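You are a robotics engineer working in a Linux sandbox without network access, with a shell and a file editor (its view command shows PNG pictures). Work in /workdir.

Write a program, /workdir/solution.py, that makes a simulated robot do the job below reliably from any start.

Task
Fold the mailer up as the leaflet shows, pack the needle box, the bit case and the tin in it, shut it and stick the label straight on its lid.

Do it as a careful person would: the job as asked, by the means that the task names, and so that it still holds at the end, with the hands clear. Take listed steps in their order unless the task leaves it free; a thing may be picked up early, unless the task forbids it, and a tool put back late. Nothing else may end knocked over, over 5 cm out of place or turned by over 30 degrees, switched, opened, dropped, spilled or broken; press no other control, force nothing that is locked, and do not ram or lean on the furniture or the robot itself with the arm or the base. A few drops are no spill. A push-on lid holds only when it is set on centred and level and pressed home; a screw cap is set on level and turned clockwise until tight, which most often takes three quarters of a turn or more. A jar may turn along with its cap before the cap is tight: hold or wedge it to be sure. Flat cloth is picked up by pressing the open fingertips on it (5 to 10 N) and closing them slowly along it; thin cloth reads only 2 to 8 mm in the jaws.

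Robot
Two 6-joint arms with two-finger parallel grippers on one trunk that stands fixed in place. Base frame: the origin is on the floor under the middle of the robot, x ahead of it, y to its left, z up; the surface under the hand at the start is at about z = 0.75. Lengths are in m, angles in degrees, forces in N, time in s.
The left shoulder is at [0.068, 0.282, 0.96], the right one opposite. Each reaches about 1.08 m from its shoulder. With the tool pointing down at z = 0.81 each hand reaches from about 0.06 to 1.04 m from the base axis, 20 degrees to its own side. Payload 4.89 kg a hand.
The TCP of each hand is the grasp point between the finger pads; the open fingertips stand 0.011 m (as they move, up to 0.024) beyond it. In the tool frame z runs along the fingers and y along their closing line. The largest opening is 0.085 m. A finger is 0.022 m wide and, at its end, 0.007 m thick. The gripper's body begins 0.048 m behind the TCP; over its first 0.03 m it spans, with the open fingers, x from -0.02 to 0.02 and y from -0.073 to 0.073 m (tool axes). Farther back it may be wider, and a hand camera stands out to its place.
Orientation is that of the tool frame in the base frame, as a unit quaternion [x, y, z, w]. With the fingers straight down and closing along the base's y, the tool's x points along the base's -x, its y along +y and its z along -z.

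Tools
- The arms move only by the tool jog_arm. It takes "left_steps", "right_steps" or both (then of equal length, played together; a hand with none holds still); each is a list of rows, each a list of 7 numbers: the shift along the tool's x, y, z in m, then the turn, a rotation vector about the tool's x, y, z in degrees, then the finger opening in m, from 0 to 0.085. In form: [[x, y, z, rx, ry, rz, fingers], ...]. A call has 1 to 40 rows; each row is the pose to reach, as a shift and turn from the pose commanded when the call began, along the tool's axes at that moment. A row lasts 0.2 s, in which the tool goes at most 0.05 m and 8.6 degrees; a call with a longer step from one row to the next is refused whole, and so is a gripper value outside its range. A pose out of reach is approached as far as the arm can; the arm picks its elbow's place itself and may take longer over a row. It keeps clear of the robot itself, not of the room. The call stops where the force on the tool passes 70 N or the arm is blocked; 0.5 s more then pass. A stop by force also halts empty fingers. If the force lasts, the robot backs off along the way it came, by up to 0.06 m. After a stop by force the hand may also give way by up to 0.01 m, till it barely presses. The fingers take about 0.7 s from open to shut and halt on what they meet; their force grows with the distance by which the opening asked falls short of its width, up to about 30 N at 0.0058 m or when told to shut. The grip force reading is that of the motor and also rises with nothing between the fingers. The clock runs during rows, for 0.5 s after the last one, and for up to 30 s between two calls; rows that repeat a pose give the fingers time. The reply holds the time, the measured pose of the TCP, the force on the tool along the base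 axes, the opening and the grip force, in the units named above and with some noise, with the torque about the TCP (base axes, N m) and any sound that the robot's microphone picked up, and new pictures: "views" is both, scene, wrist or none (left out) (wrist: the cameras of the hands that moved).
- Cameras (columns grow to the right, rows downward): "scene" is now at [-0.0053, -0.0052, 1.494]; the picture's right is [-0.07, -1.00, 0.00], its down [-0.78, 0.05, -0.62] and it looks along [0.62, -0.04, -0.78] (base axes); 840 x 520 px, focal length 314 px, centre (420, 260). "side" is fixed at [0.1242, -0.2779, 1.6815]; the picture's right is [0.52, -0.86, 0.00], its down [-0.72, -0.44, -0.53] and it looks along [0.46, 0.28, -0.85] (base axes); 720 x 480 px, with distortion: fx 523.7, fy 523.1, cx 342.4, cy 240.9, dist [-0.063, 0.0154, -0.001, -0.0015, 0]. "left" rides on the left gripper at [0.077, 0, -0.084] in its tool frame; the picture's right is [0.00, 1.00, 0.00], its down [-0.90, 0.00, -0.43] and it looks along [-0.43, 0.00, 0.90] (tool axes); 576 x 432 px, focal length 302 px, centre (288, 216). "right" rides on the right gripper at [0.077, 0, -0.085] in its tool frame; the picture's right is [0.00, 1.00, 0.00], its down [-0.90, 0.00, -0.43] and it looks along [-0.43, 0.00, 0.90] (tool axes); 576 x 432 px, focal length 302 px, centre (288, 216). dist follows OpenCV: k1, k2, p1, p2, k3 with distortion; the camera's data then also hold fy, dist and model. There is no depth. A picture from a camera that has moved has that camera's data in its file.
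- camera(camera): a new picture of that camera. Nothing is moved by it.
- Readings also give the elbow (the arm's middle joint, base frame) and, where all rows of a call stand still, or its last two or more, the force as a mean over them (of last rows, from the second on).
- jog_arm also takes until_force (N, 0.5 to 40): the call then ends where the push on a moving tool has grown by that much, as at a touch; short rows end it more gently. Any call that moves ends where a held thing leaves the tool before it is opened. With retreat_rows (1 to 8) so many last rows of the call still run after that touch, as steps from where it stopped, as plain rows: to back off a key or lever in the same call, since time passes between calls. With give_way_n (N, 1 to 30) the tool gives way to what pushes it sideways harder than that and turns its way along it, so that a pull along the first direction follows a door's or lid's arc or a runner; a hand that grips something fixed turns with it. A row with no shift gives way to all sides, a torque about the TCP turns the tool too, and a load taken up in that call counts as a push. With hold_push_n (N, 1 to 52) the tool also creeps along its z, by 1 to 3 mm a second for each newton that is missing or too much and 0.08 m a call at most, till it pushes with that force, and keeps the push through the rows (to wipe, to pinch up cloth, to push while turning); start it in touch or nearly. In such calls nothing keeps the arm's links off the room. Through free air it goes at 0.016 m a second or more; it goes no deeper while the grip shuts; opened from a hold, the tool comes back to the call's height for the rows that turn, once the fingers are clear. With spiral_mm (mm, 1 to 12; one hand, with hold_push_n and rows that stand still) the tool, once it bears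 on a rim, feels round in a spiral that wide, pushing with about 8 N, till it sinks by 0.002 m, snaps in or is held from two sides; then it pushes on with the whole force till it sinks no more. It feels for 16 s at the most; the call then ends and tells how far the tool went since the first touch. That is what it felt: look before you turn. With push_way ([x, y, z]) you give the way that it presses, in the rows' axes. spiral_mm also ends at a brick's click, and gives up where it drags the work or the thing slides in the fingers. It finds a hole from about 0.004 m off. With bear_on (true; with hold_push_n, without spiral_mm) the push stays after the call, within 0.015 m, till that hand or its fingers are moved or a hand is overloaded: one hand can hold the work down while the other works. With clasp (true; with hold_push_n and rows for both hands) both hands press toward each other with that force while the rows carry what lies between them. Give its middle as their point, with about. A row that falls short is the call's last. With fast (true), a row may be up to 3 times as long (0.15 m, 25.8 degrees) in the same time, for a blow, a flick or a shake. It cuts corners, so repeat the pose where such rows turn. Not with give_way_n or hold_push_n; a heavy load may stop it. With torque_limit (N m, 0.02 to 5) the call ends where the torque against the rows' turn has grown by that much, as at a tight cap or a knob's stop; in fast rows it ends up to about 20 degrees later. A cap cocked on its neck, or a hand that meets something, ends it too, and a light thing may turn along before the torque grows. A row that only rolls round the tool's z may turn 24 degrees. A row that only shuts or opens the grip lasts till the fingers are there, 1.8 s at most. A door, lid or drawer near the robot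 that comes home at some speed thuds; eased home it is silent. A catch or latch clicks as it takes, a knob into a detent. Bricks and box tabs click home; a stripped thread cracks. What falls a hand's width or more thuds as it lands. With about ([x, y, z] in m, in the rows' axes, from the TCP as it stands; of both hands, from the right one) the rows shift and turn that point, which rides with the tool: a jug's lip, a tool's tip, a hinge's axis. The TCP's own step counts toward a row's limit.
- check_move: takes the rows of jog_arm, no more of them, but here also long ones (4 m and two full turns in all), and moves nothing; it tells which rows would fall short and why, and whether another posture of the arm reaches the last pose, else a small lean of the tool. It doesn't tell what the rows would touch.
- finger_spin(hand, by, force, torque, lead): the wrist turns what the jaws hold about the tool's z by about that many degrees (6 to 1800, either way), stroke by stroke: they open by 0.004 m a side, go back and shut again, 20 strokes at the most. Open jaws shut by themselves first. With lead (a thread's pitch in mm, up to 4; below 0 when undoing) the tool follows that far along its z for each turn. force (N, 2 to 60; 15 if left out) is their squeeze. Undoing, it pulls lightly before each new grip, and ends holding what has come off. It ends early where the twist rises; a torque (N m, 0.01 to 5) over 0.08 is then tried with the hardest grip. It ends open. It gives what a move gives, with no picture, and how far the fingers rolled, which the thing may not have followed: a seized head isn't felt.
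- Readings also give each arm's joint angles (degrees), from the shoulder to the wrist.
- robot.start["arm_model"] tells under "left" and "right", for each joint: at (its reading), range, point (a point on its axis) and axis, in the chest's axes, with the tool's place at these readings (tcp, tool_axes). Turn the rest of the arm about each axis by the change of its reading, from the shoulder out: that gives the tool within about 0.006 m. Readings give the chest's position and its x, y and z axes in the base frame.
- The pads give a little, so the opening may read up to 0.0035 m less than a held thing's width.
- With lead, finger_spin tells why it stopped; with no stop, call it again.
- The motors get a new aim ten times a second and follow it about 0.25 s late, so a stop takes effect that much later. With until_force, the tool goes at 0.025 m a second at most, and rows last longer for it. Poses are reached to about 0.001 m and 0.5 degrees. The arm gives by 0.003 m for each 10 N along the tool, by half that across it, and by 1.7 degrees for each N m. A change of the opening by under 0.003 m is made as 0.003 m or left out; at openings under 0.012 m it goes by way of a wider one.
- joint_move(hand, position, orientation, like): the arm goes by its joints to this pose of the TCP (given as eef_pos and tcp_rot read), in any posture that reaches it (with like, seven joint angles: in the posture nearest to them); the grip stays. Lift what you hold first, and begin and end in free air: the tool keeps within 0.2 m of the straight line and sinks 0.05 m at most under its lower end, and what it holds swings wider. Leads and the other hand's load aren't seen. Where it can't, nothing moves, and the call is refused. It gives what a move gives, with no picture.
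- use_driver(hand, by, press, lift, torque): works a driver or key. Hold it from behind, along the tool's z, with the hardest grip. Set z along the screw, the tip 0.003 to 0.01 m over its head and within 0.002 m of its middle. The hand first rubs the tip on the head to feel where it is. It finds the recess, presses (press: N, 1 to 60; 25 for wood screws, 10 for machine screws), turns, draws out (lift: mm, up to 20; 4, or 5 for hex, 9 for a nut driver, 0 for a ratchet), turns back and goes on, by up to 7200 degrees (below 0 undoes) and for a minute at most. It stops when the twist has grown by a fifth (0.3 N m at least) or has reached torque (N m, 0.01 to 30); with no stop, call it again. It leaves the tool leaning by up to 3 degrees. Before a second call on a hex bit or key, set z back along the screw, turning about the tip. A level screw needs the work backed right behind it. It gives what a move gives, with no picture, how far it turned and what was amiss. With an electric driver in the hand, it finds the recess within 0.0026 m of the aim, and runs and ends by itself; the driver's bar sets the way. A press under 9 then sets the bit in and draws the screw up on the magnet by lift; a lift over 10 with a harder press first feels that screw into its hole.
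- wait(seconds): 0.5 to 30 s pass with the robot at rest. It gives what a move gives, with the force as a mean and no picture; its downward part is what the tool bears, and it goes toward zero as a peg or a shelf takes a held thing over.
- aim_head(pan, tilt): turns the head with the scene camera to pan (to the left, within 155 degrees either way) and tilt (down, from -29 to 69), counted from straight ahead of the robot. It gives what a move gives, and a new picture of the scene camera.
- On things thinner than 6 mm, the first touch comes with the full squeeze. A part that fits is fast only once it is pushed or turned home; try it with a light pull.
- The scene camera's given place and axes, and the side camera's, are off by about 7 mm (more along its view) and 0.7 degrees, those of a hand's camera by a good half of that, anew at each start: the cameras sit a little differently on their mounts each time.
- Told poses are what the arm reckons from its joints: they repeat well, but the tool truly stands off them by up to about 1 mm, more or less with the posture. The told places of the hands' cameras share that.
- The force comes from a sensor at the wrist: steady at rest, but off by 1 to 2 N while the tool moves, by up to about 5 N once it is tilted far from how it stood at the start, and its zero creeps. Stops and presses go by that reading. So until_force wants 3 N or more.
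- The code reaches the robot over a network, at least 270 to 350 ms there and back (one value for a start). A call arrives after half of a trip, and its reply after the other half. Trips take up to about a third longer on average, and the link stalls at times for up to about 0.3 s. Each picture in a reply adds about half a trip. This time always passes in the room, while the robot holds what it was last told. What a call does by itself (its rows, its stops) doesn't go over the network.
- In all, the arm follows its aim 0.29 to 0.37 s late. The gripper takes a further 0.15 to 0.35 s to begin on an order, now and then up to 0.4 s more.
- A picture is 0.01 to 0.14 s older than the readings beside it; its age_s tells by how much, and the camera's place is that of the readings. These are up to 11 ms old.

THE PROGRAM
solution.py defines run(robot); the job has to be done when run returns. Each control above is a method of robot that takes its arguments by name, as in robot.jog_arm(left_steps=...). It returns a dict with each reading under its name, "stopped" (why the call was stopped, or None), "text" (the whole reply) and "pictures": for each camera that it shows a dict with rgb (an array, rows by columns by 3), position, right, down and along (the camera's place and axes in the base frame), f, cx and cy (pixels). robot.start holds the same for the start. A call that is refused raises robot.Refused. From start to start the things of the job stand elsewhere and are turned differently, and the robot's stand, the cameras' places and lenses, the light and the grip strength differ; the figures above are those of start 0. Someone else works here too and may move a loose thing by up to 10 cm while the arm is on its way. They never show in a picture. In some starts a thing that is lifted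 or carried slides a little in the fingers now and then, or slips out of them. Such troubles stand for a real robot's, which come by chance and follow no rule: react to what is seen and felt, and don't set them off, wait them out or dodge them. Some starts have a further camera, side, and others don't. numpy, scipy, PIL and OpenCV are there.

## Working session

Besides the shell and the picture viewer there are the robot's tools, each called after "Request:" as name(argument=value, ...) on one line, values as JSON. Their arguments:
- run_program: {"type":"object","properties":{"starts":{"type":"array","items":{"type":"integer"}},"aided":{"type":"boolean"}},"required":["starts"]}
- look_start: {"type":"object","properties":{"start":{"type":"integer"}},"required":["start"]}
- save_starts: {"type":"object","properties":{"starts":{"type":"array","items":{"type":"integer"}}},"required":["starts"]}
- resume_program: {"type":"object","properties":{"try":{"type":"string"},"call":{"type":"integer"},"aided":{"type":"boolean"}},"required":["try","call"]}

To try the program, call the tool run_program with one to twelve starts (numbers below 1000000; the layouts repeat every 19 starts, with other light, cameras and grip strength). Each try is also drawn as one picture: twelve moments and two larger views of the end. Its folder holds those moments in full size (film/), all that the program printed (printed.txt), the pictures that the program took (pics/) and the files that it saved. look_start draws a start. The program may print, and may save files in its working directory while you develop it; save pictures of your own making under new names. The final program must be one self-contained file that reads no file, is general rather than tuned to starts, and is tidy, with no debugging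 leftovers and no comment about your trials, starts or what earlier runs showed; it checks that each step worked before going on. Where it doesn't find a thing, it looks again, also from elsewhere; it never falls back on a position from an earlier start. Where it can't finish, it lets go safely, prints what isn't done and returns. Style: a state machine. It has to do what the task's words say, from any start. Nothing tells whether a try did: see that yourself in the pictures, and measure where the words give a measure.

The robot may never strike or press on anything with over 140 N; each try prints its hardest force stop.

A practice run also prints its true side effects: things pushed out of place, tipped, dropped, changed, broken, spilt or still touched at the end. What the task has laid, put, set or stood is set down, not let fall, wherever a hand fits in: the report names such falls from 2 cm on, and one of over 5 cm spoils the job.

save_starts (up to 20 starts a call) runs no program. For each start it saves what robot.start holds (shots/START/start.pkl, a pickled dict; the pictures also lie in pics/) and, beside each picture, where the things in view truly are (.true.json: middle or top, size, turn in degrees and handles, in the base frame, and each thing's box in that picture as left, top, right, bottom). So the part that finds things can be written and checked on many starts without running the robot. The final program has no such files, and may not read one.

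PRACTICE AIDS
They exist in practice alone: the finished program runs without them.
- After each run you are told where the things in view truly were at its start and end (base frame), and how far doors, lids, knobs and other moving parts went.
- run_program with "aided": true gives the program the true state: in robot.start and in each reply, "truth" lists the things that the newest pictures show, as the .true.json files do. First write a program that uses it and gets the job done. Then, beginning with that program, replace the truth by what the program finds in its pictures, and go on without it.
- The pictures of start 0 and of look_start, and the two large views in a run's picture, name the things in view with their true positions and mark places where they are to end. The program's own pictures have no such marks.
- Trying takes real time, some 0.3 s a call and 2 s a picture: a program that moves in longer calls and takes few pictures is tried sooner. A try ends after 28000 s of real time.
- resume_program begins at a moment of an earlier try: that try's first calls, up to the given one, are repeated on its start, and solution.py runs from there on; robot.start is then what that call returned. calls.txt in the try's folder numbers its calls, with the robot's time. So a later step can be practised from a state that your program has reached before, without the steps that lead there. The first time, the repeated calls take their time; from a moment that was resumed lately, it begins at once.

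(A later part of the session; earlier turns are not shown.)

```bash
cd /workdir && cat dev/src/b_eyes.py
```

```text
# ---------------------------------------------------------------- seeing

def mirrored(*half):
    return [(r, -t) for r, t in half] + list(half[::-1])


def strip(length, half):
    return mirrored((0, half), (length, half))


def panels_of(angles):
    """The mailer's panels with their outlines, for these crease angles; creases left out are flat."""
    a = defaultdict(float, angles)
    cover = lid(a["lid"], a["wall", 1])
    parts = [(Panel(vec(-98.3, 0, CARD / 2), X, Y, Z), strip(196.6, 54)),
             (long_wall(-1, a["wall", -1]), strip(WALL, 95)), (long_wall(1, a["wall", 1]), strip(67.6, 95)),
             (cover, strip(LID, 87.5)),
             (cover.beyond(LID).folded(a["flap"]), mirrored((0, 82.5), (43, 82.5), (57.5, 77.5), (FLAP, 63)))]
    for side in HAND:
        outer, roll = a["outer", side], a["roll", side]
        parts += [(ear(side, end, a["wall", end], a["ear", side, end]), [(0, 3), (50, 3), (50, 51), (25, 65), (0, 66)])
                  for end in (-1, 1)]
        parts += [(outer_wall(side, outer), strip(68.1, 56)),
                  (outer_wall(side, outer).beyond(68.1).folded(roll / 2), strip(6.7, 51.5)),
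                  (inner_wall(side, outer, roll),
                   mirrored((0, 51.6), (INNER, 48.3), (INNER, 38), (69, 38), (69, 19), (INNER, 19))),
                  (cover.beside(87.5 * side).folded(a["wing", side]),
                   [(0, 3), (20, 8.7), (39.5, 23), (WING, 46.4), (WING, 78.2), (0, 99.8)])]
    return parts


class Shape:
    """The mailer in one state of folding: its faces, and points along their edges.

    Panels that hang on a crease of unknown angle are left out.
    """

    def __init__(self, angles):
        self.faces, edges = [], []
        for panel, outline in panels_of(angles):
            corners = np.array([panel.at(r, t) for r, t in outline])
            if np.isnan(corners).any():
                continue
            skin = CARD / 2 * panel.n
            self.faces += [corners + skin, corners - skin]
            for a, b in zip(corners, np.roll(corners, -1, 0)):
                n = int(np.linalg.norm(b - a) / 7)
                edges += [(a + (b - a) * (i + 1) / (n + 1), unit(b - a), skin) for i in range(n)]
        self.points, self.tangents, self.skins = np.array(edges).transpose(1, 0, 2)


def sample(image, uv):
    uv = np.clip(uv, -9, 9999).astype(np.float32)
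    return cv2.remap(image.astype(np.float32), uv[..., 0], uv[..., 1], cv2.INTER_LINEAR)


def disc(radius):
    return cv2.getStructuringElement(cv2.MORPH_ELLIPSE, (2 * int(radius) + 1,) * 2)


def filled(size, polygons):
    mask = np.zeros(size, np.uint8)
    for polygon in polygons:
        cv2.fillPoly(mask, [np.round(8 * np.clip(polygon, -3000, 3000)).astype(np.int32)], 1, shift=3)
    return mask


class Chart:
    """A square grid on a level plane; its columns run along x and its rows along y."""

    def __init__(self, centre, half, cell, z=TABLE):
        n = int(half / cell)
        self.cell, self.z, self.corner, self.size = cell, z, np.array(centre[:2]) - n * cell, (2 * n + 1,) * 2
        self.points = self.point(np.indices(self.size)[::-1].transpose(1, 2, 0))

    def point(self, uv):
        xy = self.corner + self.cell * np.asarray(uv, float)
        return np.concatenate([xy, np.full((*xy.shape[:-1], 1), self.z)], -1)

    def index(self, points):
        return (points[..., :2] - self.corner) / self.cell


class View:
    """One picture. Its colours are taken against the table's green: warm and cool are 0 there.

    mounts holds each camera's error: its shift, its turn, and the pixels by which it swells the card.
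    """

    def __init__(self, name, picture, mounts):
        self.name, self.mounts = name, mounts
        self.position = 1000 * np.array(picture["position"])
        self.axes = np.column_stack([picture[k] for k in ("right", "down", "along")])
        self.f, self.centre = picture["f"], vec(picture["cx"], picture["cy"]) - 0.5
        rgb = cv2.GaussianBlur(np.asarray(picture["rgb"], np.float32), (0, 0), 0.7) + 4
        warm, cool = np.log(rgb[..., 0] / rgb[..., 1]), np.log(rgb[..., 2] / rgb[..., 1])
        green = (warm < -0.25) & (cool < 0.05) & (cool > -0.45) & (rgb[..., 1] > 40)
        base = np.median(rgb[green], 0) if green.mean() > 0.01 else vec(80, 132, 113)
        self.warm, self.cool = warm - np.log(base[0] / base[1]), cool - np.log(base[2] / base[1])
        self.table = (abs(self.warm) < 0.22) & (abs(self.cool) < 0.14)
        self.card = (abs(self.warm - 0.78) < 0.26) & (abs(self.cool + 0.36) < 0.32)
        self.white = (rgb[..., 2] > 1.3 * base[2]) & (abs(self.warm - 0.48) < 0.16) & (abs(self.cool - 0.12) < 0.16)

    def camera(self, mount=None):
        mount = self.mounts[self.name] if mount is None else mount
        return self.position + self.axes @ mount[:3], self.axes @ Rotation.from_rotvec(np.radians(mount[3:6])).as_matrix()

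    def project(self, points, mount=None):
        position, axes = self.camera(mount)
        d = (points - position) @ axes
        return self.centre + self.f * d[..., :2] / np.maximum(d[..., 2:], 5)

    def scale(self, place):
        """Pixels to the mm there."""
        return self.f / np.linalg.norm(self.position - place.origin)

    def onto(self, chart, image):
        return sample(image, self.project(chart.points))

    def shadow(self, points, z=TABLE):
        """Where the points seem to lie on a level plane."""
        position = self.camera()[0]
        return position + (points - position) * (z - position[2]) / (points[..., 2:] - position[2])

    def silhouette(self, shape, place):
        return filled(self.warm.shape, [self.project(place.world(face)) for face in shape.faces])

    def edges(self, shape, place, reach):
        """Match the shape's outline with steps from card to table within reach (mm).

        Returns the matched points, their outward normals and where they were found, all but the
        first in the picture, and the share of the outline in plain view that was matched.
        """
        mask, uv = self.silhouette(shape, place), self.project(place.world(shape.points))
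        along = self.project(place.world(shape.points + shape.tangents)) - uv
        scale = np.linalg.norm(along, axis=1, keepdims=True) + 1e-9
        normal = along[:, ::-1] * vec(1, -1) / scale
        facing = np.round(sample(mask, (uv - 4 * normal)[None]) - sample(mask, (uv + 4 * normal)[None]))[0]
        normal *= facing[:, None]
        outward = np.sign(((self.project(place.world(shape.points + shape.skins)) - uv) * normal).sum(1, keepdims=True))
        points = shape.points + outward * shape.skins
        uv = self.project(place.world(points))
        span = max(2.0, reach * self.scale(place))
        offsets = np.arange(-span - 3, span + 3.5, 0.5)
        line = uv[:, None] + offsets[:, None] * normal[:, None]
        warm, card, table = sample(self.warm, line) - 0.33, sample(self.card, line) > 0.5, sample(self.table, line) > 0.5
        step = (warm[:, 6:-7] > 0) & (warm[:, 7:-6] <= 0) & card[:, :-13] & table[:, 13:]
        rows, best = np.arange(len(uv)), np.argmin(abs(offsets[6:-7]) + 999 * ~step, 1)
        found = step[rows, best] & (facing != 0)
        before, after = warm[rows, best + 6], warm[rows, best + 7]
        where = uv + (offsets[best + 6] + 0.5 * before / np.maximum(before - after, 1e-6))[:, None] * normal
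        plain = (facing != 0) & (table[:, 0] | table[:, -1]) & (card | table)[:, 0] & (card | table)[:, -1]
        return points[found], normal[found], where[found], found.sum() / max(1, (found | plain).sum())


def search_mailer(view, shape, place, span, yaws):
    """The best place for the shape within span of a first guess, among these yaws."""
    wide, near = Chart(place.origin, 440 + span, 5), Chart(place.origin, 440, 5)
    image, best = view.onto(wide, view.card) - view.onto(wide, view.table), (-np.inf, place)
    for yaw in yaws:
        turned = Place(*place.origin[:2], yaw)
        mask = filled(near.size, [near.index(view.shadow(turned.world(face))) for face in shape.faces])
        scores = cv2.matchTemplate(image, 2 * mask.astype(np.float32) - cv2.dilate(mask, disc(5)), cv2.TM_CCORR)
        _, score, _, at = cv2.minMaxLoc(scores)
        if score > best[0]:
            best = score, Place(*wide.point(np.add(at, near.size[0] // 2))[:2], yaw)
    return best[1]


def fit_mailer(views, shape, place, reaches=(16, 8, 4), calibrate=False):
    """Fit the mailer's place, and if asked the cameras' mounts, to its outline in the views.

    Returns the place and the share of the outline that bears it out.
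    """
    mounts = views[0].mounts
    names = sorted({view.name for view in views}) if calibrate else []
    spread = np.ravel([(2 if name == "scene" else 1) * vec(4, 4, 5, 0.4, 0.4, 0.4, 0.5) for name in names])
    for reach in reaches:
        matches = [view.edges(shape, place, reach) for view in views]
        counts = [len(match[0]) for match in matches]
        if sum(counts) < 20:
            return place, 0.0

        def misses(x):
            trial, tried = Place(*x[:3]), {**mounts, **dict(zip(names, x[3:].reshape(-1, 7)))}
            out = [(x[:3] - start[:3]) / 50, x[3:] / spread]
            for view, (points, normal, where, _) in zip(views, matches):
                mount = tried[view.name]
                miss = ((view.project(trial.world(points), mount) - where) * normal).sum(1) + mount[6]
                out.append(miss / np.hypot(0.5, 0.06 * points[:, 2] * view.scale(place)))
            return np.concatenate(out)

        start = np.concatenate([place.origin[:2], [place.yaw], *[mounts[name] for name in names]])
        x = optimize.least_squares(misses, start, loss="cauchy", f_scale=reach / 3, x_scale="jac", max_nfev=20).x
        place = Place(*x[:3])
        mounts.update(zip(names, x[3:].reshape(-1, 7)))
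    return place, float(np.average([match[3] for match in matches], weights=counts))


def gauge(views, place, angles, crease, candidates):
    """Which of these angles of a crease fits the mailer's silhouette in the views best."""
    evidence = [(1.0 * view.card - view.table - view.white) / view.scale(place) ** 2 for view in views]

    def score(angle):
        shape = Shape({**angles, crease: angle})
        return sum(image[view.silhouette(shape, place) > 0].sum() for view, image in zip(views, evidence))

    return max(candidates, key=score)


Item = namedtuple("Item", "name length width height colour")  # colour is positive on the thing
NEEDLES = Item("needle box", 78, 44, 18, lambda view: np.minimum(view.cool - 0.3, 0.6 - view.warm))
BITS = Item("bit case", 72, 36, 17, lambda view: -view.cool - np.maximum(0.6, 1.3 * view.warm - 0.3))
TIN = Item("tin", 51, 51, 17, lambda view: view.warm + 0.6 * np.minimum(0, view.cool) - 1.1)
LABEL = Item("label", 90, 44, 0, lambda view: view.white - 0.5)


def find(view, item, centre, span, floor=TABLE):
    """The patch of the item's colour and size within span of centre, or None; its x runs along its length."""
    chart = Chart(centre, span + 50, 2 if view.name == "scene" else 0.8, floor + 0.7 * item.height)
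    least, best, swell = 12 + item.height, None, 0.2 * item.height - chart.cell
    for margin in 0, 0.2, -0.12:
        mask = (view.onto(chart, item.colour(view) > margin) > 0.5).astype(np.uint8)
        mask = ndimage.binary_fill_holes(cv2.morphologyEx(mask, cv2.MORPH_CLOSE, disc(6 / chart.cell)))
        mask = cv2.morphologyEx(mask.astype(np.uint8), cv2.MORPH_OPEN, disc(5 / chart.cell))
        for contour in cv2.findContours(mask, cv2.RETR_EXTERNAL, cv2.CHAIN_APPROX_NONE)[0]:
            middle, (a, b), yaw = cv2.minAreaRect(contour)
            misfit = np.linalg.norm(vec(max(a, b), min(a, b)) * chart.cell - swell - (item.length, item.width))
            if misfit < least and 0 < contour.min() and contour.max() < chart.size[0] - 1:
                least, best = misfit, Place(*chart.point(middle)[:2], wrap(yaw + 90 * (b > a), 180), floor)
        if least < 9:
            break
    return best


class Bench:
    """The bench from above: where its front edge is, and how much room there is round the flat blank."""

    def __init__(self, view, blank):
        self.chart = chart = Chart(vec(700, 100), 750, 5)
        x, y, flat = chart.points[..., 0], chart.points[..., 1], Shape({})
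        own = cv2.dilate(filled(chart.size, [chart.index(blank.world(face)) for face in flat.faces]), disc(2))
        green = view.onto(chart, view.table) > 0.5
        self.edge = x[0, np.argmax(green[abs(y[:, 0] - 100) < 400].mean(0) > 0.25)]
        taken = cv2.morphologyEx((~green & (own == 0)).astype(np.uint8), cv2.MORPH_OPEN, np.ones((4, 4))) > 0
        self.gaps = ndimage.distance_transform_edt(~taken | (x < self.edge + 15)) * chart.cell
        self.outline = flat.points

    def room(self, points):
        """The least distance from these points to anything that stands on the bench."""
        return float(sample(self.gaps, self.chart.index(np.reshape(points, (1, -1, 3)))).min())

    def footing(self, point):
        """The room round a point, with the bench's edge counted in."""
        return min(self.room(point), 2 * (point[0] - self.edge))

    def route(self, start, goal):
        """Places along the way that keeps the blank on the bench and clearest of other things."""
        def leg(a, b):
            ends = [vec(*place.origin[:2], goal.yaw + wrap(place.yaw - goal.yaw)) for place in (a, b)]
            count = 1 + int(np.linalg.norm((ends[1] - ends[0]) * (1, 1, 4)) / 7)
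            return [Place(*between) for between in np.linspace(*ends, count + 1)[1:]]

        def cost(way):
            outlines = [place.world(self.outline) for place in way[::2]]
            return sum(10 + max(0, 45 - self.room(outline)) ** 2 + max(0, self.edge - outline[:, 0].min()) ** 2
                       for outline in outlines)

        x, y = start.origin[:2]
        stops = [Place(max(x + dx, min(x, goal.origin[0]) - 20), y + dy, yaw)
                 for dx in (-50, -20, 0, 30) for dy in (0, 40, 80, 130, 200) for yaw in (start.yaw, goal.yaw)]
        return min((leg(start, stop) + leg(stop, goal) for stop in stops), key=cost)


class Watcher:
    """Keeps track of the mailer: self.box is its frame and self.angles holds its creases."""

    def __init__(self, robot):
        self.robot, self.arms = robot, Arms(robot)
        self.mounts, self.angles, self.box = defaultdict(lambda: np.zeros(7)), {}, None

    def view(self, name):
        return View(name, self.robot.camera(camera=name)["pictures"][name], self.mounts)

    def views(self):
        """New pictures from the head and from the hands that are up."""
        return [self.view("scene")] + [self.view(HAND[side]) for side in HAND if self.arms.tip(side)[2] > TABLE + 150]

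    def sight(self, views):
        """The mailer's place in the views; it is searched for if it is not where it was."""
        shape = Shape(self.angles)
        place, share = fit_mailer(views, shape, self.box)
        for least, span, swing in (0.8, 150, 45), (0.55, 400, 90):
            if share < least:
                guess = search_mailer(views[0], shape, self.box, span, self.box.yaw + np.arange(-swing, swing + 1, 3))
                place, share = max((place, share), fit_mailer(views, shape, guess), key=lambda fit: fit[1])
        self.note(f"sight {share:.2f}", place=place)
        if share < 0.55:
            raise Trouble("the mailer is not in sight")
        return place

    def locate(self):
        views = self.views()
        self.box = self.sight(views)
        return views

    def confirm(self):
        """Make sure that the mailer has stayed where it was last seen."""
        place, before = self.sight(self.views()), self.box
        if place.offset(before) > 7:
            self.box = place
            raise Trouble("the mailer has moved")

    def measure(self, crease, candidates):
        """Find the mailer again and the angle of one of its creases."""
        self.angles[crease] = UNKNOWN
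        views = self.locate()
        self.angles[crease] = gauge(views, self.box, self.angles, crease, candidates)
        self.box = self.sight(views)
        self.note(f"gauge {crease} {self.angles[crease]}")
        return self.angles[crease]

    def note(self, text, side=None, place=None):
        pass
```

```bash
cd /workdir && cat dev/src/c_fold.py
```

```text
# ---------------------------------------------------------------- hand work

class Folder(Watcher):
    """The hand work on the mailer, all in its frame."""

    def rest_pose(self, side):
        """Out of the way, with the hand's camera on the mailer."""
        return self.box.pose(vec(225 * side, -45, 190), vec(0.35 * side, 0, 1), -Y, self.arms.aim[side].gap)

    def withdraw(self, poses):
        """Lift the hands out of the work and take them to these poses."""
        arms = self.arms
        for side in poses:
            arms.unbear(side)
        arms.both({side: [arms.shifted(side, max(0, TABLE + 135 - arms.aim[side].p[2]) * Z), pose]
                   for side, pose in poses.items()})

    def retire(self, *sides):
        self.withdraw({side: self.rest_pose(side) for side in sides or HAND})

    def stand_back(self):
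        """Give the head a free view of the bench."""
        self.withdraw({side: Place(500, -600 * side, 0).pose(250 * Z, Z, -X, OPEN) for side in HAND})

    def slide(self, way, diagonal):
        """Clamp the flat blank between fingertips in two opposite notches and take it along the way."""
        arms, loose, clamped, floor = self.arms, (7, 7), (-7.5, -1.5), dict.fromkeys(HAND, 0.0)

        def poses(*stations):
            return {side: [place.pose(side * vec(*(1, diagonal) * np.add(NOTCH, slack), 0) + (floor[side] + z) * Z, Z, -Y)
                           for place, slack, z in stations] for side in HAND}

        arms.both(poses((self.box, loose, 120), (self.box, loose, 28)))
        self.confirm()
        arms.both(poses((self.box, loose, 4)), until_force=6)
        for side in HAND:
            floor[side] = self.feel_table(side)
        arms.both(poses((self.box, loose, 0.8), *[(self.box, clamped, 0.8)] * 2), speed=4)
        self.note(f"to slide {floor[-1]:.1f} {floor[1]:.1f}", -1)
        arms.both(poses(*[(place, clamped, 0.8) for place in way]), speed=7, spin=2)
        self.box = way[-1]
        self.note("slid", 1)
        arms.both(poses((self.box, (4, 4), 1), (self.box, (4, 4), 30)), speed=10)
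        self.retire()

    def feel_table(self, side):
        """Let the fingertips down on the bare table; returns its height as this hand reads it."""
        if not self.arms.touch(side, 9) or self.arms.tip(side)[2] > TABLE + 1.7:
            raise Trouble("no bare table under the fingers")
        return self.arms.tip(side)[2] - TABLE

    def hold(self, side, spot, up, cam, gap, force=40, height=CARD):
        """Press the mailer to the table with the fingertips."""
        low = height + 4 + 11 * np.hypot(*unit(up)[:2])
        self.arms.arrive(side, *[self.box.pose(vec(*spot, z), up, cam, gap) for z in (120, 85)])
        self.arms.go(side, self.box.pose(vec(*spot, low), up, cam, gap), until_force=12)
        self.confirm()
        self.arms.bear(side, force)

    def hold_inside(self, side):
        self.hold(side, (41 * side, -5), Z, side * X - Y, 20)

    def pinch_pose(self, panel, r, t, slant, cam, gap=0.0, place=None):
        """Jaws on both faces of a panel, their tips at (r, t), the hand slanted in its plane."""
        up = cos(slant) * panel.u + sin(slant) * panel.e
        across = cam * (cos(slant) * panel.e - sin(slant) * panel.u)
        return (place or self.box).pose(panel.at(r, t), up, across, gap, max(gap, CARD))

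    def push_pose(self, panel, r, t, up, cam):
        """Shut fingertips against the outer face of a panel."""
        R = tool_axes(up, cam)
        reach = 11 * abs(panel.n @ R[:, 0]) + 6.5 * abs(panel.n @ R[:, 1])
        return self.box.pose(panel.at(r, t, -CARD / 2 - reach), up, cam)

    def pry(self, side, panel_at, length, t):
        """Raise a flat panel by pressing the back of the fingers on its edge and following its arc."""
        arms, flat = self.arms, panel_at(0)

        def against(a, squeeze, floor):
            return self.box.pose(panel_at(a).at(length - squeeze, t, -CARD / 2) + 5.3 * flat.u + floor * Z, Z, -Y)

        arms.arrive(side, against(0, -6, 100), against(0, -6, 14), against(0, -6, 3))
        floor = self.feel_table(side) - 0.2
        arc = [against(0, s, floor) for s in (-1, 1, 3, 5, 5)]
        arc += [against(a, np.interp(a, (0, 15, 38, 62), (5, 6, 6, 2)), floor - np.interp(a, (38, 62, 90), (0, 4, 12)))
                for a in (1, 2.5, 4.5, *steps(4.5, 50, 3.5), *steps(50, 96, 6))]
        arms.go(side, *arc, *[arc[-1]] * 4)
        self.note(f"pried {floor:.1f}", side)
        arms.go(side, arms.shifted(side, self.box.R @ (length * flat.u - 8 * Z)), speed=15)

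    def seize(self, side, pose, wide, overlap):
        """Slip the jaws over a free panel and shut them; pose(gap) is where they are to hold it."""
        arms = self.arms

        def short(distance, gap):
            there = pose(gap)
            return there._replace(p=there.p - distance * there.R[:, 2])

        arms.arrive(side, short(overlap + 16, wide))
        self.note("to seize", side)
        arms.go(side, short(11, wide), until_force=10)
        arms.go(side, *[short(11, 12)] * 4, short(5, 12), pose(12), pose(0))
        if not 1.0 < arms.grip(side, 0) < 6:
            raise Trouble("the panel is not between the jaws")

    def raise_wall(self, side, end):
        """Take a long wall by an ear and fold it far over, so that it springs back to upright."""
        arms = self.arms

        def pose(a, gap=0.0):
            bent = np.interp(a, (0, 30, 90, 127, 150), (48, 36, 6, -14, -32))
            return self.pinch_pose(ear(side, end, a, bent), 18, 26, 30, 1, gap)

        self.hold(-side, (-10 * side, 82 * end), Z - 0.45 * side * X, -side * X, 24)
        self.angles["ear", side, end] = UNKNOWN
        self.pry(side, partial(ear, side, end, 0), EAR, 27)
        self.seize(side, partial(pose, 0), 36, 40)
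        self.retire(-side)
        self.angles["wall", end] = UNKNOWN
        arms.go(side, *map(pose, steps(0, 151, 6)))
        arms.wait(8)
        self.note("wall over", side)
        arms.go(side, *map(pose, steps(151, 88, 7)))
        arms.go(side, *[pose(88, 30)] * 3)
        arms.go(side, arms.backed(side, 55))

    def fold_ear(self, side, end):
        """Sweep an ear round against its wall with a low fingertip; it springs back to square."""
        def pose(a):
            late = np.interp(a, (50, 115), (0, 1))
            lean = vec(-0.11 * side, -0.25, 0.12) if end > 0 else 0.18 * Y
            return self.push_pose(ear(side, end, 88, a), 35, 17, vec(0.77 * side, 0, 0.62) + late * lean, 0.6 * late * Z - Y)

        arms, first = self.arms, pose(-42)
        self.angles["ear", side, end] = UNKNOWN
        arms.arrive(side, first._replace(p=first.p + self.box.R @ vec(50 * side, 0, 70)), first)
        arms.go(side, *map(pose, steps(-42, 168, 8.5)))
        arms.wait(3)
        self.note("ear over", side)
        arms.go(side, *map(pose, steps(168, 60, 14)))
        arms.go(side, arms.shifted(side, self.box.R @ vec(45 * side, 0, 85)))

    def square_wall(self, side, end):
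        """Draw a long wall upright by its folded ear, till the ear stands on the base."""
        arms = self.arms

        def pose(a, gap=0.0):
            return self.pinch_pose(ear(side, end, a, 90), 28, 46, 78 - 16 * end, -end, gap)

        self.seize(side, partial(pose, 80), 26, 24)
        arms.move({side: [pose(a) for a in steps(80, 93, 1.3)]}, until_force=5)
        arms.grip(side, 22)
        arms.go(side, arms.backed(side, 42))
        self.angles.update({("ear", side, end): 90, ("wall", end): 88})

    def raise_side(self, side):
        """Crease the foot of a side wall; it is left leaning outward."""
        arms = self.arms

        def pose(outer, roll, gap=0.0):
            return self.pinch_pose(inner_wall(side, outer, roll), 38, 0, 0, -1, gap)

        self.angles["roll", side] = UNKNOWN
        self.pry(side, partial(inner_wall, side, 0), INNER, 0)
        self.seize(side, partial(pose, 0, 48), 46, 31)
        self.angles["outer", side] = UNKNOWN
        arms.go(side, *[pose(a, np.interp(a, (0, 30, 80), (48, 22, 8))) for a in steps(0, 80, 6)])
        arms.go(side, *[pose(a, np.interp(a, (40, 80), (22, 8))) for a in steps(80, 42, 8)], *[pose(42, 22, 36)] * 3)
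        arms.go(side, arms.backed(side, 45))
        self.note("side let go", side)

    def roll_side(self, side):
        """One finger rolls the inner wall over the ears while the other backs the outer wall."""
        arms = self.arms

        def pose(roll, off=0.0):
            panel = inner_wall(side, np.interp(roll, (22, 70, 92), (42, 72, 90)), roll)
            lean, backing = np.interp(roll, (70, 100, 170), (44, 20, 0)), np.interp(roll, (70, 92, 125), (138, 104, 99.8))
            up, across = sin(lean) * side * X + cos(lean) * Z, cos(lean) * side * X - sin(lean) * Z
            finger = panel.at(45, 0, -CARD / 2 - PAD / 2 * abs(panel.n @ across) - off)
            gap = (backing - side * finger[0]) / cos(lean) - PAD / 2 if roll > 70 else 71
            return self.box.pose(finger + (gap + PAD) / 2 * across, up, -Y, gap)

        start = pose(22, 22)
        arms.arrive(side, start._replace(p=start.p + self.box.R @ vec(15 * side, 0, 35)), start)
        arms.go(side, pose(22, 11), *map(pose, steps(18, 70, 4)))
        self.note("rolled 70", side)
        for stage in (70, 92, 2.5), (92, 175, 5):
            arms.go(side, *map(pose, steps(*stage)), until_force=25)
            self.note(f"rolled {stage[1]}", side)
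        if arms.opening(side) > 24:
            raise Trouble("the inner wall did not roll in")

    def seat_tabs(self, side):
        """The inner fingertip edges the tabs toward their slots; after each bit the palm presses the wall's top."""
        arms, before = self.arms, self.arms.clicks

        def pose(x, z):
            return self.box.pose(vec(x * side, 30, z), vec(min(0, 95.5 - x) * side, -36, 68), -Y, 16)

        arms.go(side, pose(94, 26), pose(94, 18), speed=8, spin=5)
        for x in (*np.arange(95.0, 103.0, 0.7), *np.arange(93.95, 103.0, 0.7)):
            arms.go(side, *[pose(x, 18)] * 3, pose(x, 10), *[pose(x, 2)] * 3)
            self.note(f"peck {x:.1f}", side)
            if arms.clicks > before:
                break
        arms.go(side, *[pose(95, 20)] * 2, speed=8)
        arms.grip(side, 30)
        arms.go(side, arms.backed(side, 80))
        if arms.clicks == before:
            raise Trouble("the tabs did not click home")
        self.angles.update({("outer", side): 90, ("roll", side): 180})

    def fold_wing(self, side):
        """Sweep a wing round against the lid; it springs back to square."""
        def pose(a):
            return self.push_pose(wing(side, a), 40, 42, vec(0.82 * side, 0.35 * min(0, cos(a + 20)), 0.57), -Y)

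        arms, first = self.arms, pose(-16)
        self.angles["wing", side] = UNKNOWN
        arms.arrive(side, first._replace(p=first.p + self.box.R @ vec(70 * side, 0, 25)), first)
        arms.go(side, *map(pose, steps(-16, 170, 7.8)))
        arms.wait(3)
        arms.go(side, *map(pose, steps(170, 60, 14)))
        arms.go(side, arms.shifted(side, self.box.R @ vec(60 * side, 0, 40)))

    def hold_rim(self, side):
        """Press on the outer edge of a side wall's top, clear of the lid's way."""
        self.hold(side, (104.5 * side, 0), vec(0.4 * side, 0, 1), side * X, 56, 30, 65)

    def fold_flap(self, side):
        """Press the flap's edge down along its arc, in two bites; a push from behind would bend the lid instead."""
        def pose(a, squeeze, behind):
            edge = flap(a).at(FLAP - squeeze, 0, -CARD / 2)
            return self.box.pose(edge + np.interp(a, (80, 110), (behind, -2)) * Y, vec(0.2 * side, 0, 1), -Y)

        arms, rest = self.arms, self.angles.get("flap", 0)
        self.angles["flap"] = UNKNOWN
        arms.arrive(side, pose(0, -45, 0)._replace(p=self.rest_pose(side).p + 95 * Z), pose(0, -45, 0))
        for start, end, behind in [(0, 45, 0), (18, 108, 5)][rest > 10:]:
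            arms.go(side, pose(start, -10, behind))
            for e in (45,) if end == 45 else (50, 65, 80, 108):
                arms.go(side, *[pose(a, np.interp(a, (0, 6, 30, 70), (2, 4, 4, 0)), behind) for a in steps(start, e, 3.3)], speed=5)
                self.note(f"flap {e}", side); start = e
            arms.go(side, arms.shifted(side, 0.7 * end * Z), speed=15)

    def fold_lid(self, side):
        """Break the lid's crease from behind."""
        def pose(a):
            return self.push_pose(lid(a), 88, 0, vec(0.15 * side, 0, 1), side * X)

        arms, first = self.arms, pose(-9)
        self.angles["lid"] = UNKNOWN
        arms.arrive(side, first._replace(p=self.rest_pose(side).p + 80 * Z), first._replace(p=first.p + 95 * Z), first)
        arms.go(side, *map(pose, steps(-9, 62, 4)))
        arms.go(side, *map(pose, steps(62, 30, 8)))
        arms.go(side, arms.shifted(side, 45 * Z))
        self.note("lid let go", side)

    def shut_lid(self, side):
        """One finger leads the lid down while the other tucks the flap in behind the front wall."""
        arms = self.arms

        def straddle(a, bent, rise=0.0):
            back, front = lid(a).at(LID - 24, 0, -CARD / 2), flap(bent, a).at(30, 0, -CARD / 2)
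            up = unit(np.cross(front - back, X))
            return self.box.pose((back + front) / 2 + rise * up, up, side * X, np.linalg.norm(front - back))

        def press(a):
            lean = np.interp(a, (68, 86), (22, 0))
            tip = lid(a).at(LID - 24, 0, -CARD / 2) - 30 * vec(0, cos(lean), sin(lean))
            return self.box.pose(tip, vec(0, -sin(lean), cos(lean)), side * X, 60)

        arms.arrive(side, straddle(42, 62, 45), straddle(42, 62, 20))
        arms.go(side, straddle(42, 62), speed=5)
        arms.go(side, *[straddle(46, b) for b in steps(62, 120, 4)], *[straddle(46, 120)] * 2)
        self.note("flap in", side)
        arms.go(side, *[straddle(a, np.interp(a, (58, 68), (120, 112))) for a in steps(46, 68, 2)])
        self.note("lid 68", side)
        arms.go(side, *[press(68)] * 3, *map(press, steps(68, 86, 2)), speed=4, spin=3)
        arms.touch(side, 14, 10)
        arms.wait(10)
        self.note("lid home", side)
        arms.go(side, arms.shifted(side, 60 * Z), speed=6)
```

```bash
cd /workdir && cat dev/src/d_pack.py dev/src/e_label.py
```

```text
class Packer(Folder):
    """The left hand's work with the things to be packed."""

    def __init__(self, robot):
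        super().__init__(robot)
        self.places, self.load = {}, None

    def seek(self, item):
        """Look for a thing on the bench: with the head, then with the left hand from several places."""
        self.stand_back()
        place = find(self.view("scene"), item, vec(600, 300), 350)
        for spot in (vec(520, 620), vec(740, 620), vec(740, 330), vec(520, 330), vec(520, 40)):
            if place is None:
                self.arms.go(-1, Place(*spot, 0).pose(300 * Z, Z, -X, OPEN))
                place = find(self.view("left"), item, spot, 230)
        if place is None:
            raise Trouble(f"the {item.name} is not in sight")
        return place

    @staticmethod
    def grip_pose(item, place, z, gap=0.0):
        """Jaws across the width of a thing, leaning away from the lid once it is in the box."""
        return place.pose(z * Z, Z - 0.12 * X, -X, gap, item.width)

    def pick(self, item, z, attempt):
        """Close in on a thing by the hand's camera and grip it with the fingertips z above the table."""
        arms, wide = self.arms, item.width + (22, 14, 28)[attempt % 3]
        place = self.places.pop(item, None) or self.seek(item)
        if self.angles and self.in_box(place):
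            raise Trouble(f"the {item.name} lies in the box, but is not seen from close by")
        for height in (130, 45, 45, 45, 45):
            arms.arrive(-1, self.grip_pose(item, place, height, wide))
            before, place = place, find(self.view("left"), item, place.origin, 130)
            self.note(f"saw {item.name}", place=place)
            if place is None:
                raise Trouble(f"the {item.name} is not where it was")
            yaw = (0, 50, -50)[attempt % 3] if item is TIN else place.yaw
            place = Place(*place.origin[:2], yaw if height > 45 else before.yaw + wrap(yaw - before.yaw, 180))
            if height == 45 and place.offset(before) < 8:
                break
        arms.go(-1, self.grip_pose(item, place, 28, wide))
        arms.go(-1, self.grip_pose(item, place, z, wide), until_force=8)
        if abs(arms.grip(-1, 0) - item.width + 1) > 5:
            raise Trouble(f"the {item.name} is not between the jaws")
        self.load = item, place, z
        self.carry(arms.shifted(-1, 23 * Z), speed=12)

    def carry(self, *poses, speed=28):
        item = self.load[0]
        self.arms.go(-1, *poses, holding=True, speed=speed, spin=6)
        if self.arms.opening(-1) < item.width - 8:
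            raise Trouble(f"the {item.name} has slipped out")

    def lower(self, place, z, clearance):
        """Let the load down till it stands, at the lowest with the fingertips at z, and let go of it."""
        arms, item = self.arms, self.load[0]
        arms.move({-1: [self.grip_pose(item, place, z)]}, speed=2.5, holding=True, until_force=3.5)
        self.note(f"set {item.name}", -1)
        arms.grip(-1, item.width + clearance)
        self.load = None
        arms.go(-1, arms.shifted(-1, 26 * Z), speed=12)

    def set_down(self, place):
        item, _, z = self.load
        self.carry(self.grip_pose(item, place, z + 23), self.grip_pose(item, place, z + 9))
        self.lower(place, z - 2, 18)
        self.places[item] = place

    def put_in(self, x, z):
        """Carry the load low to the box, over its wall and down to its floor at x."""
        item, _, depth = self.load

        def at(x):
            return Place(*self.box.world(vec(x, 3, 0))[:2], self.box.yaw + 90)

        self.carry(*[self.grip_pose(item, at(u), depth + height)
                     for u, height in ((-215, 23), (-165, 82), (x, 82), (x, 26))])
        self.lower(at(x), z, 4)

    def in_box(self, place):
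        return place is not None and (abs(self.box.local(place.origin)[:2]) < (85, 50)).all()

    def inside(self, item):
        """Look into the box, if need be twice; where the thing lies in it, or None."""
        arms = self.arms
        for outlook in vec(0, 0, 125), vec(-15, 0, 160):
            arms.arrive(-1, arms.shifted(-1, max(0, TABLE + 125 - arms.aim[-1].p[2]) * Z),
                        self.box.pose(outlook, Z - 0.12 * Y, -Y, 50))
            place = find(self.view("left"), item, self.box.origin, 90, TABLE + CARD)
            self.note(f"inside {item.name}", place=place)
            if self.in_box(place):
                return self.box.local(place.origin)[:2]
        return None

    def push_aside(self, item, spot, x):
        """Shove a thing from its spot along the floor of the box to x, with the back of the shut fingers."""
        arms, behind = self.arms, np.sign(x) * (item.width / 2 + 12.5)
        start = spot[0] - behind - 4 * np.sign(x)

        def pose(u, z):
            return self.box.pose(vec(u, spot[1], z), Z - 0.12 * Y, -Y)

        arms.go(-1, *[pose(start, 110)] * 2, pose(start, 30))
        arms.go(-1, pose(start, 9), until_force=6)
        arms.go(-1, *[pose(x - behind, 9)] * 2, speed=4)
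        arms.go(-1, pose(x - behind - 6 * np.sign(x), 10), speed=4)


class Labeller(Packer):
    """The work with the label: the right hand carries it, the left one presses it on."""

    def __init__(self, robot):
        super().__init__(robot)
        self.feeder, self.slant = None, 0.0

    def label_pose(self, label, gap=0.0, rise=0.0, back=0.0, aside=0.0, shift=0.0):
        """Jaws on the overhanging corner at the right end of a label; that end is bent up between them."""
        end = Panel(vec(27 + shift, 0, rise), X, Y, Z).folded(45)
        pose = self.pinch_pose(Panel(end.at(0, 0, aside), end.u, end.e, end.n), 5, -14, self.slant, -1, gap, label)
        return pose._replace(p=pose.p - back * pose.R[:, 2])

    @staticmethod
    def find_label(view, centre, span, z):
        """The label's frame, with its x toward the robot's right, or None."""
        place = find(view, LABEL, centre, span, z)
        return place and Place(*place.origin[:2], wrap(place.yaw + 90, 180) - 90, z)

    def label_on_lid(self):
        self.arms.arrive(-1, self.box.pose(vec(0, -5, 160), Z, -Y, OPEN))
        label = self.find_label(self.view("left"), self.box.origin, 70, TABLE + SHUT)
        self.note("label on lid", place=label)
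        return label

    def label_on_feeder(self):
        """Look at the label closely; if it is not there, look for the feeder again with the head."""
        self.arms.arrive(1, self.feeder.pose(vec(0, 0, 110), Z, -Y, OPEN))
        label = self.find_label(self.view("right"), self.feeder.origin, 60, TABLE + FEEDER)
        self.note("saw label", place=label)
        if label is None:
            self.stand_back()
            self.feeder = self.find_label(self.view("scene"), vec(650, -350), 300, TABLE + FEEDER) or self.feeder
            raise Trouble("the label is not on the feeder")
        return label

    def take_label(self, label):
        arms, pose = self.arms, partial(self.label_pose, label)
        self.slant = float(np.clip(-25 - 0.8 * (label.yaw + 90), -35, 0))
        arms.arrive(1, pose(32, 50, 50), pose(32, 0, 40, -10))
        arms.go(1, pose(32, 0, 2, -10), until_force=6)
        arms.go(1, *[pose(14, 0, 2, -6)] * 3, pose(14, 2, 1, -3), pose(14, 4, 1, -2))
        arms.grip(1, 0)
        self.note("label pinched", 1)
        arms.go(1, pose(0, 14), speed=3)
        arms.go(1, pose(0, 72), speed=6)
        self.note("label lifted", 1)

    def lay_label(self):
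        """Land the label's hanging end in its place, lower the rest about it, pin it down and let go."""
        arms, spot = self.arms, Place(*self.box.world(vec(20, 0, 0))[:2], self.box.yaw, TABLE + SHUT)

        def pose(rise):
            return self.label_pose(spot, 0, rise, shift=np.sqrt(77 ** 2 - min(rise, 59) ** 2) - 77)

        arms.go(-1, self.box.pose(vec(-170, -40, 160), vec(-0.25, 0, 1), -X, 18))
        arms.arrive(1, pose(74), speed=20, spin=4)
        self.note("label over lid", 1)
        arms.go(1, *map(pose, steps(74, 8, 3)))
        self.note("label laid", 1)
        self.dab(spot, (-32, -12))
        arms.go(1, *[self.label_pose(spot, 14, 8, 0, 7)] * 4)
        arms.go(1, arms.shifted(1, 30 * spot.R[:, 0]), speed=2)
        self.note("drawn off", 1)
        arms.go(1, arms.backed(1, 60))

    def dab(self, label, spots):
        """Press the label on at these points along it; the hand stays on the last one."""
        for x in spots:
            self.arms.unbear(-1)
            self.arms.arrive(-1, *[label.pose(vec(x, 0, z), vec(-0.25, 0, 1), -X, 18) for z in (30, 7)])
            self.arms.bear(-1, 8)
            self.note(f"pressed {x}", -1)
```

```bash
cd /workdir && cat dev/src/f_job.py dev/src/z_dev.py
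```

```text
# ---------------------------------------------------------------- the state machine

class Job(Labeller):
    """One method for each state. It does its step and checks it; it may name another state to go on with."""

    def __init__(self, robot):
        super().__init__(robot)
        self.attempt = 0

    def survey(self):
        """Find the blank and the label, and work out the cameras' errors from several views of the blank."""
        self.mounts.clear()
        self.stand_back()
        self.robot.aim_head(pan=(8, 0, 15, -8)[self.attempt % 4], tilt=52)
        views, flat = [self.view("scene")], Shape({})
        guess = search_mailer(views[0], flat, Place(600, 0, 0), 300, np.arange(-180, 180, 3))
        guess, share = fit_mailer(views, flat, guess)
        if share < 0.55:
            raise Trouble("the mailer is not in sight")
        square = Place(*guess.origin[:2], -90)
        for y, a in ((-20, 0), (40, 65), (110, 125)):
            self.arms.both({side: [square.pose(vec(150 * side, y, 175), Z, vec(side * sin(a), -cos(a), 0), OPEN)]
                            for side in HAND})
            views += map(self.view, HAND.values())
        self.box, share = fit_mailer(views, flat, guess, (20, 10, 5, 3), calibrate=True)
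        self.note(f"calibrated {share:.2f}", place=self.box)
        if share < 0.85:
            raise Trouble("the views of the mailer do not agree")
        self.feeder = self.find_label(views[0], vec(650, -350), 300, TABLE + FEEDER)
        if self.feeder is None:
            raise Trouble("the label is not in sight")

    def overview(self):
        """A free view of the bench, its map, and the place where both hands have room to fold."""
        self.stand_back()
        scene = self.view("scene")
        self.box = self.sight([scene])
        bench = Bench(scene, self.box)
        x, feeder = np.clip(bench.edge + 120, 465, 660), self.feeder.world(61 * Y)
        return scene, bench, Place(x, max(120, feeder[1] + 430 - 0.4 * abs(feeder[0] - x)), -86)

    def clear(self):
        scene, bench, goal = self.overview()
        limit = max(goal.origin[1], self.box.origin[1]) + 375
        for item in NEEDLES, BITS, TIN:
            self.places[item] = find(scene, item, vec(600, 300), 350) or self.seek(item)
        near = sorted((-place.origin[1], item) for item, place in self.places.items() if place.origin[1] < limit)
        if not near:
            return None
        _, item = near[self.attempt // 2 % len(near)]
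        spots = [vec(x, y, TABLE) for x in np.arange(bench.edge + 75, 800, 10) for y in limit + np.arange(35, 190, 15)]
        spot = min(spots, key=lambda spot: 50 * max(0, 65 - bench.room(spot)) + 2 * spot[1]
                   + np.linalg.norm(spot - self.places[item].origin))
        self.pick(item, 6, self.attempt)
        self.set_down(Place(*spot[:2], 0))
        return "clear"

    def square(self):
        _, bench, goal = self.overview()
        self.retire()
        self.locate()
        distance = self.box.offset(goal)
        if distance > 12:
            way = bench.route(self.box, goal)
            self.slide(way, max(HAND, key=lambda diagonal: min(
                bench.footing(place.world(side * vec(NOTCH[0], diagonal * NOTCH[1], 0)))
                for place in (self.box, *way) for side in HAND)))
            self.locate()
        if self.box.offset(goal) > max(22, distance - 20):
            raise Trouble("the blank did not follow")
        return "square" if self.box.offset(goal) > 22 else None

    def wall(self, end):
        self.locate()
        self.raise_wall(-end, end)
        self.retire()
        self.angles.update({("ear", side, end): -15 for side in HAND})
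        if self.measure(("wall", end), range(0, 89, 4)) < 65:
            raise Trouble("the wall does not stand")

    def ears(self, side):
        self.locate()
        self.hold_inside(-side)
        for end in -1, 1:
            if self.angles["ear", side, end] != 90:
                self.fold_ear(side, end)
        for end in -1, 1:
            self.square_wall(side, end)
        self.retire()

    def side(self, side):
        self.locate()
        self.hold_inside(-side)
        if ("outer", side) not in self.angles:
            self.raise_side(side)
        self.roll_side(side)
        self.seat_tabs(side)
        self.retire()
        if self.measure(("outer", side), range(0, 101, 10)) < 80:
            raise Trouble("the side wall has sprung back")

    def pack(self, item, grip, drop, goal):
        """Grip is the fingertips' height on the thing; it is set down at drop along the box and pushed to goal."""
        self.locate()
        spot = self.inside(item) if self.attempt else None
        if spot is None:
            self.retire(-1)
            self.pick(item, grip, self.attempt)
            self.put_in(drop, grip + 1 if drop != goal else 19)
            spot = self.inside(item)
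        if spot is not None and drop != goal:
            self.push_aside(item, spot, goal)
            spot = self.inside(item)
        self.retire()
        if spot is None:
            raise Trouble(f"the {item.name} is not in the box")

    def wing(self, side):
        self.locate()
        self.hold(-side, (4, -8), vec(-0.3 * side, -0.25, 1), -Y, 0, 30, CARD + TIN.height)
        self.fold_wing(side)
        self.retire()
        if self.measure(("wing", side), range(0, 121, 5)) < 75:
            raise Trouble("the wing has sprung back")

    def flap(self):
        self.locate()
        self.hold_rim(1)
        self.fold_flap(-1)
        self.arms.go(-1, self.rest_pose(-1)._replace(p=self.rest_pose(-1).p + 60 * Z))
        self.retire()
        if self.measure("flap", range(0, 61, 5)) < 35:
            raise Trouble("the flap has sprung back")

    def lid(self):
        self.locate()
        self.hold_rim(1)
        if "lid" not in self.angles:
            self.fold_lid(-1)
        self.shut_lid(-1)
        self.retire()
        self.angles["flap"] = 88
        if self.measure("lid", range(10, 95, 3)) < 84:
            raise Trouble("the lid does not stay shut")

    def label(self):
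        self.locate()
        if not (self.attempt and self.label_on_lid()):
            self.retire()
            self.take_label(self.label_on_feeder())
            self.lay_label()
            self.retire()
            self.locate()
        if self.label_on_lid() is None:
            raise Trouble("the label is not on the lid")

    def smooth(self):
        label = self.label_on_lid()
        if label is None:
            raise Trouble("the label is not on the lid")
        self.dab(label, (-33, -16, 0, 16, 33))
        self.retire()
        if self.measure("lid", range(10, 95, 3)) < 84:
            raise Trouble("the lid has come open")
        if abs(wrap(label.yaw - self.box.yaw)) > 6:
            print("The label sits askew.")

    def let_go(self):
        """Put down what is carried, open the jaws, back them off and lift the hands out of the work."""
        arms = self.arms
        for side in HAND:
            arms.resync(side)
        if self.load and arms.opening(-1) > self.load[0].width - 8:
            item, place, z = self.load
            if arms.tip(-1)[2] > TABLE + 45 or np.linalg.norm(self.box.local(arms.tip(-1))[:2]) < 100:
                self.carry(arms.shifted(-1, (TABLE + z + 82 - arms.tip(-1)[2]) * Z), self.grip_pose(item, place, z + 82))
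            self.set_down(place)
        self.load = None
        for side in HAND:
            if side not in arms.bearing and arms.tip(side)[2] < TABLE + 150:
                gap = arms.opening(side) + 12 if arms.opening(side) > 1 else 0
                arms.move({side: [arms.aim[side]._replace(gap=min(gap, OPEN))] * 3 + [arms.backed(side, 50, min(gap, OPEN))]},
                          speed=15)
        self.retire() if self.box else self.stand_back()


State = namedtuple("State", "goal action then")
STATES = {
    "survey": State("find the mailer and the label", Job.survey, "clear"),
    "clear": State("move the things out of the way", Job.clear, "square"),
    "square": State("slide the blank to a free place", Job.square, "front wall"),
    "front wall": State("raise the front wall", partial(Job.wall, end=-1), "back wall"),
    "back wall": State("raise the back wall", partial(Job.wall, end=1), "left ears"),
    "left ears": State("fold the left ears in", partial(Job.ears, side=-1), "right ears"),
    "right ears": State("fold the right ears in", partial(Job.ears, side=1), "right side"),
    "right side": State("roll and lock the right wall", partial(Job.side, side=1), "left side"),
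    "left side": State("roll and lock the left wall", partial(Job.side, side=-1), "needles"),
    "needles": State("pack the needle box", partial(Job.pack, item=NEEDLES, grip=6, drop=-22, goal=-53), "bits"),
    "bits": State("pack the bit case", partial(Job.pack, item=BITS, grip=6, drop=26, goal=57), "tin"),
    "tin": State("pack the tin", partial(Job.pack, item=TIN, grip=8, drop=4, goal=4), "right wing"),
    "right wing": State("fold the lid's right wing", partial(Job.wing, side=1), "left wing"),
    "left wing": State("fold the lid's left wing", partial(Job.wing, side=-1), "flap"),
    "flap": State("fold the tuck flap", Job.flap, "lid"),
    "lid": State("shut the lid", Job.lid, "label"),
    "label": State("lay the label on the lid", Job.label, "smooth"),
    "smooth": State("press the label on", Job.smooth, None),
}
ATTEMPTS, STEPS = 6, 70


def work(job, state):
    """Run the states. After a trouble the hands let go and the state begins anew. Returns the state left undone."""
    for _ in range(STEPS):
        if state is None or job.attempt == ATTEMPTS:
            break
        job.note(f"STATE {state}")
        try:
            state, job.attempt = STATES[state].action(job) or STATES[state].then, 0
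        except (Trouble, job.robot.Refused) as trouble:
            print(f"Could not {STATES[state].goal}: {trouble}")
            job.note("trouble", -1)
            job.attempt += 1
            try:
                job.let_go()
            except (Trouble, job.robot.Refused) as trouble:
                print(f"Could not get the hands clear: {trouble}")
    return state


def run(robot):
    state = work(Job(robot), "survey")
    if state is None:
        print("The mailer is folded, packed, shut and labelled.")
    while state:
        print(f"Not done: {STATES[state].goal}")
        state = STATES[state].then

# ---- dev harness: logs the truth beside what the program sees; the program itself never uses it
import builtins, json, time, traceback
def print(*a):
    with open('log.txt','a') as f: builtins.print(*a,file=f)
LOCAL={'mailer':(0,0),'mailer back wall':(0,54),'mailer front wall':(0,-54),'mailer left outer wall':(-98.3,0),'mailer right outer wall':(98.3,0)}
def short(n): return ''.join(w[0] for w in n.split()[1:]).upper()
class Tap:
    def __init__(s,r,n=0): s.r=r; s.n=n; s.T={}; s.start=r.start; s.Refused=r.Refused; s.snd=[]
    def __getattr__(s,name):
        f=getattr(s.r,name)
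        def g(**k):
            s.n+=1; r=f(**k)
            if name=='camera': s.T.update({t['name']:t for t in r.get('truth',[])})
            if r.get('heard'): s.snd.append(str(r['heard']))
            if r.get('stopped') and not k.get('until_force'): s.snd.append('STOP:'+r['stopped'][:70])
            return r
        return g
def P3(p): return p and [*p.origin.round(2).tolist()[:2],round(float(p.yaw),2),float(p.origin[2])]
def I(a): return str(np.round(a).astype(int).tolist()).replace(' ','')
class DevJob(Job):
    prev={}; last=''
    def true_box(s):
        T=s.robot.T; m=T.get('mailer')
        if not m: return None
        AB=[(LOCAL[n],np.array(T[n].get('pivot',T[n]['centre'])[:2])*1000) for n in LOCAL if n in T]
        A,B=np.array(AB).transpose(1,0,2); a=A-A.mean(0); b=B-B.mean(0)
        th=np.degrees(np.arctan2((a[:,0]*b[:,1]-a[:,1]*b[:,0]).sum(),(a*b).sum())) if len(A)>3 else m['yaw']
        return Place(*(B.mean(0)-turn(Z,th)[:2,:2]@A.mean(0)),th)
    def view(s,name):
        if name=='scene': s.robot.T={}
        return Job.view(s,name)
    def turned(s):
        o=[]
        for n,t in s.robot.T.items():
            if 'now' in t and abs(t['now']-s.prev.get(n,0))>1.9: o.append(f"{short(n)}={t['now']:.0f}"); s.prev[n]=t['now']
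        o+=s.robot.snd; s.robot.snd=[]
        return o
    def note(s,text,side=None,place=None):
        a=s.arms; r=s.robot; head=f"[{a.reply['clock']:.0f}|{r.n}] {text}"
        if text.startswith('STATE'):
            with open('states.txt','a') as f: f.write(json.dumps(dict(n=r.n,state=text[6:],attempt=s.attempt,box=P3(s.box),feeder=P3(s.feeder),angles=[[k,float(v)] for k,v in s.angles.items()],mounts={k:v.round(3).tolist() for k,v in s.mounts.items()},places={i.name:P3(p) for i,p in s.places.items()}))+'\n')
            return print(head)
        if side:
            if AIDED and not (text.startswith(('peck','pressed')) and not r.snd): s.view('scene')
            t=s.true_box(); o=[]
            if t and s.box and t.offset(s.box)>2: o.append('M'+I([*s.box.local(t.origin)[:2],wrap(t.yaw-s.box.yaw)]))
            if 'label' in text or 'drawn' in text:
                l=r.T.get('label')
                if l: o.append(f"lab{I(s.box.local(np.array(l['centre'])*1000))} y{l['yaw']-s.box.yaw:.0f} t{l['tilt']}")
            if s.box: print(head,HAND[side][0]+I(s.box.local(a.tip(side))),'F'+I(a.force(side)@s.box.R),f'g{a.opening(side):.0f}',*o,*s.turned())
            return
        o=[]
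        if text.startswith(('sight','calibrated')):
            t=s.true_box(); o=['err',*t.local(place.origin)[:2].round(1),round(wrap(place.yaw-t.yaw),1)] if t else ['at',*P3(place)[:3]]
        elif text.startswith(('saw','inside','label on')):
            t=r.T.get('label' if 'label' in text else text.split(' ',1)[1])
            if place is None: o=['NONE']
            elif not text.startswith('saw'): o=['at',I([*s.box.local(place.origin)[:2],wrap(place.yaw-s.box.yaw,90)])]
            if t and place: o+=['err',I([*(place.origin[:2]-np.array(t['centre'][:2])*1000),wrap(place.yaw-t['yaw'],180)*('tin' not in text)])]
            elif t: o+=['true',I(s.box.local(np.array(t['centre'])*1000)),t['tilt']]
        print(head,*o,*s.turned())
RESUME=None
def run(robot):
    global AIDED
    AIDED='truth' in robot.start; job=DevJob(Tap(robot,RESUME['n'] if RESUME else 0)); state='survey'
    if RESUME:
        R=RESUME; state=R['state']; job.attempt=R['attempt']; job.box=Place(*R['box']); job.feeder=Place(*R['feeder'])
        job.angles={tuple(k) if type(k)==list else k:v for k,v in R['angles']}; job.mounts.update({k:np.array(v) for k,v in R['mounts'].items()})
        job.places={i:Place(*R['places'][i.name]) for i in(NEEDLES,BITS,TIN) if i.name in R['places']}
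    try: left=work(job,state)
    except Exception: left='CRASH'; print(traceback.format_exc())
    print('END',left); builtins.print('left undone:',left)
```

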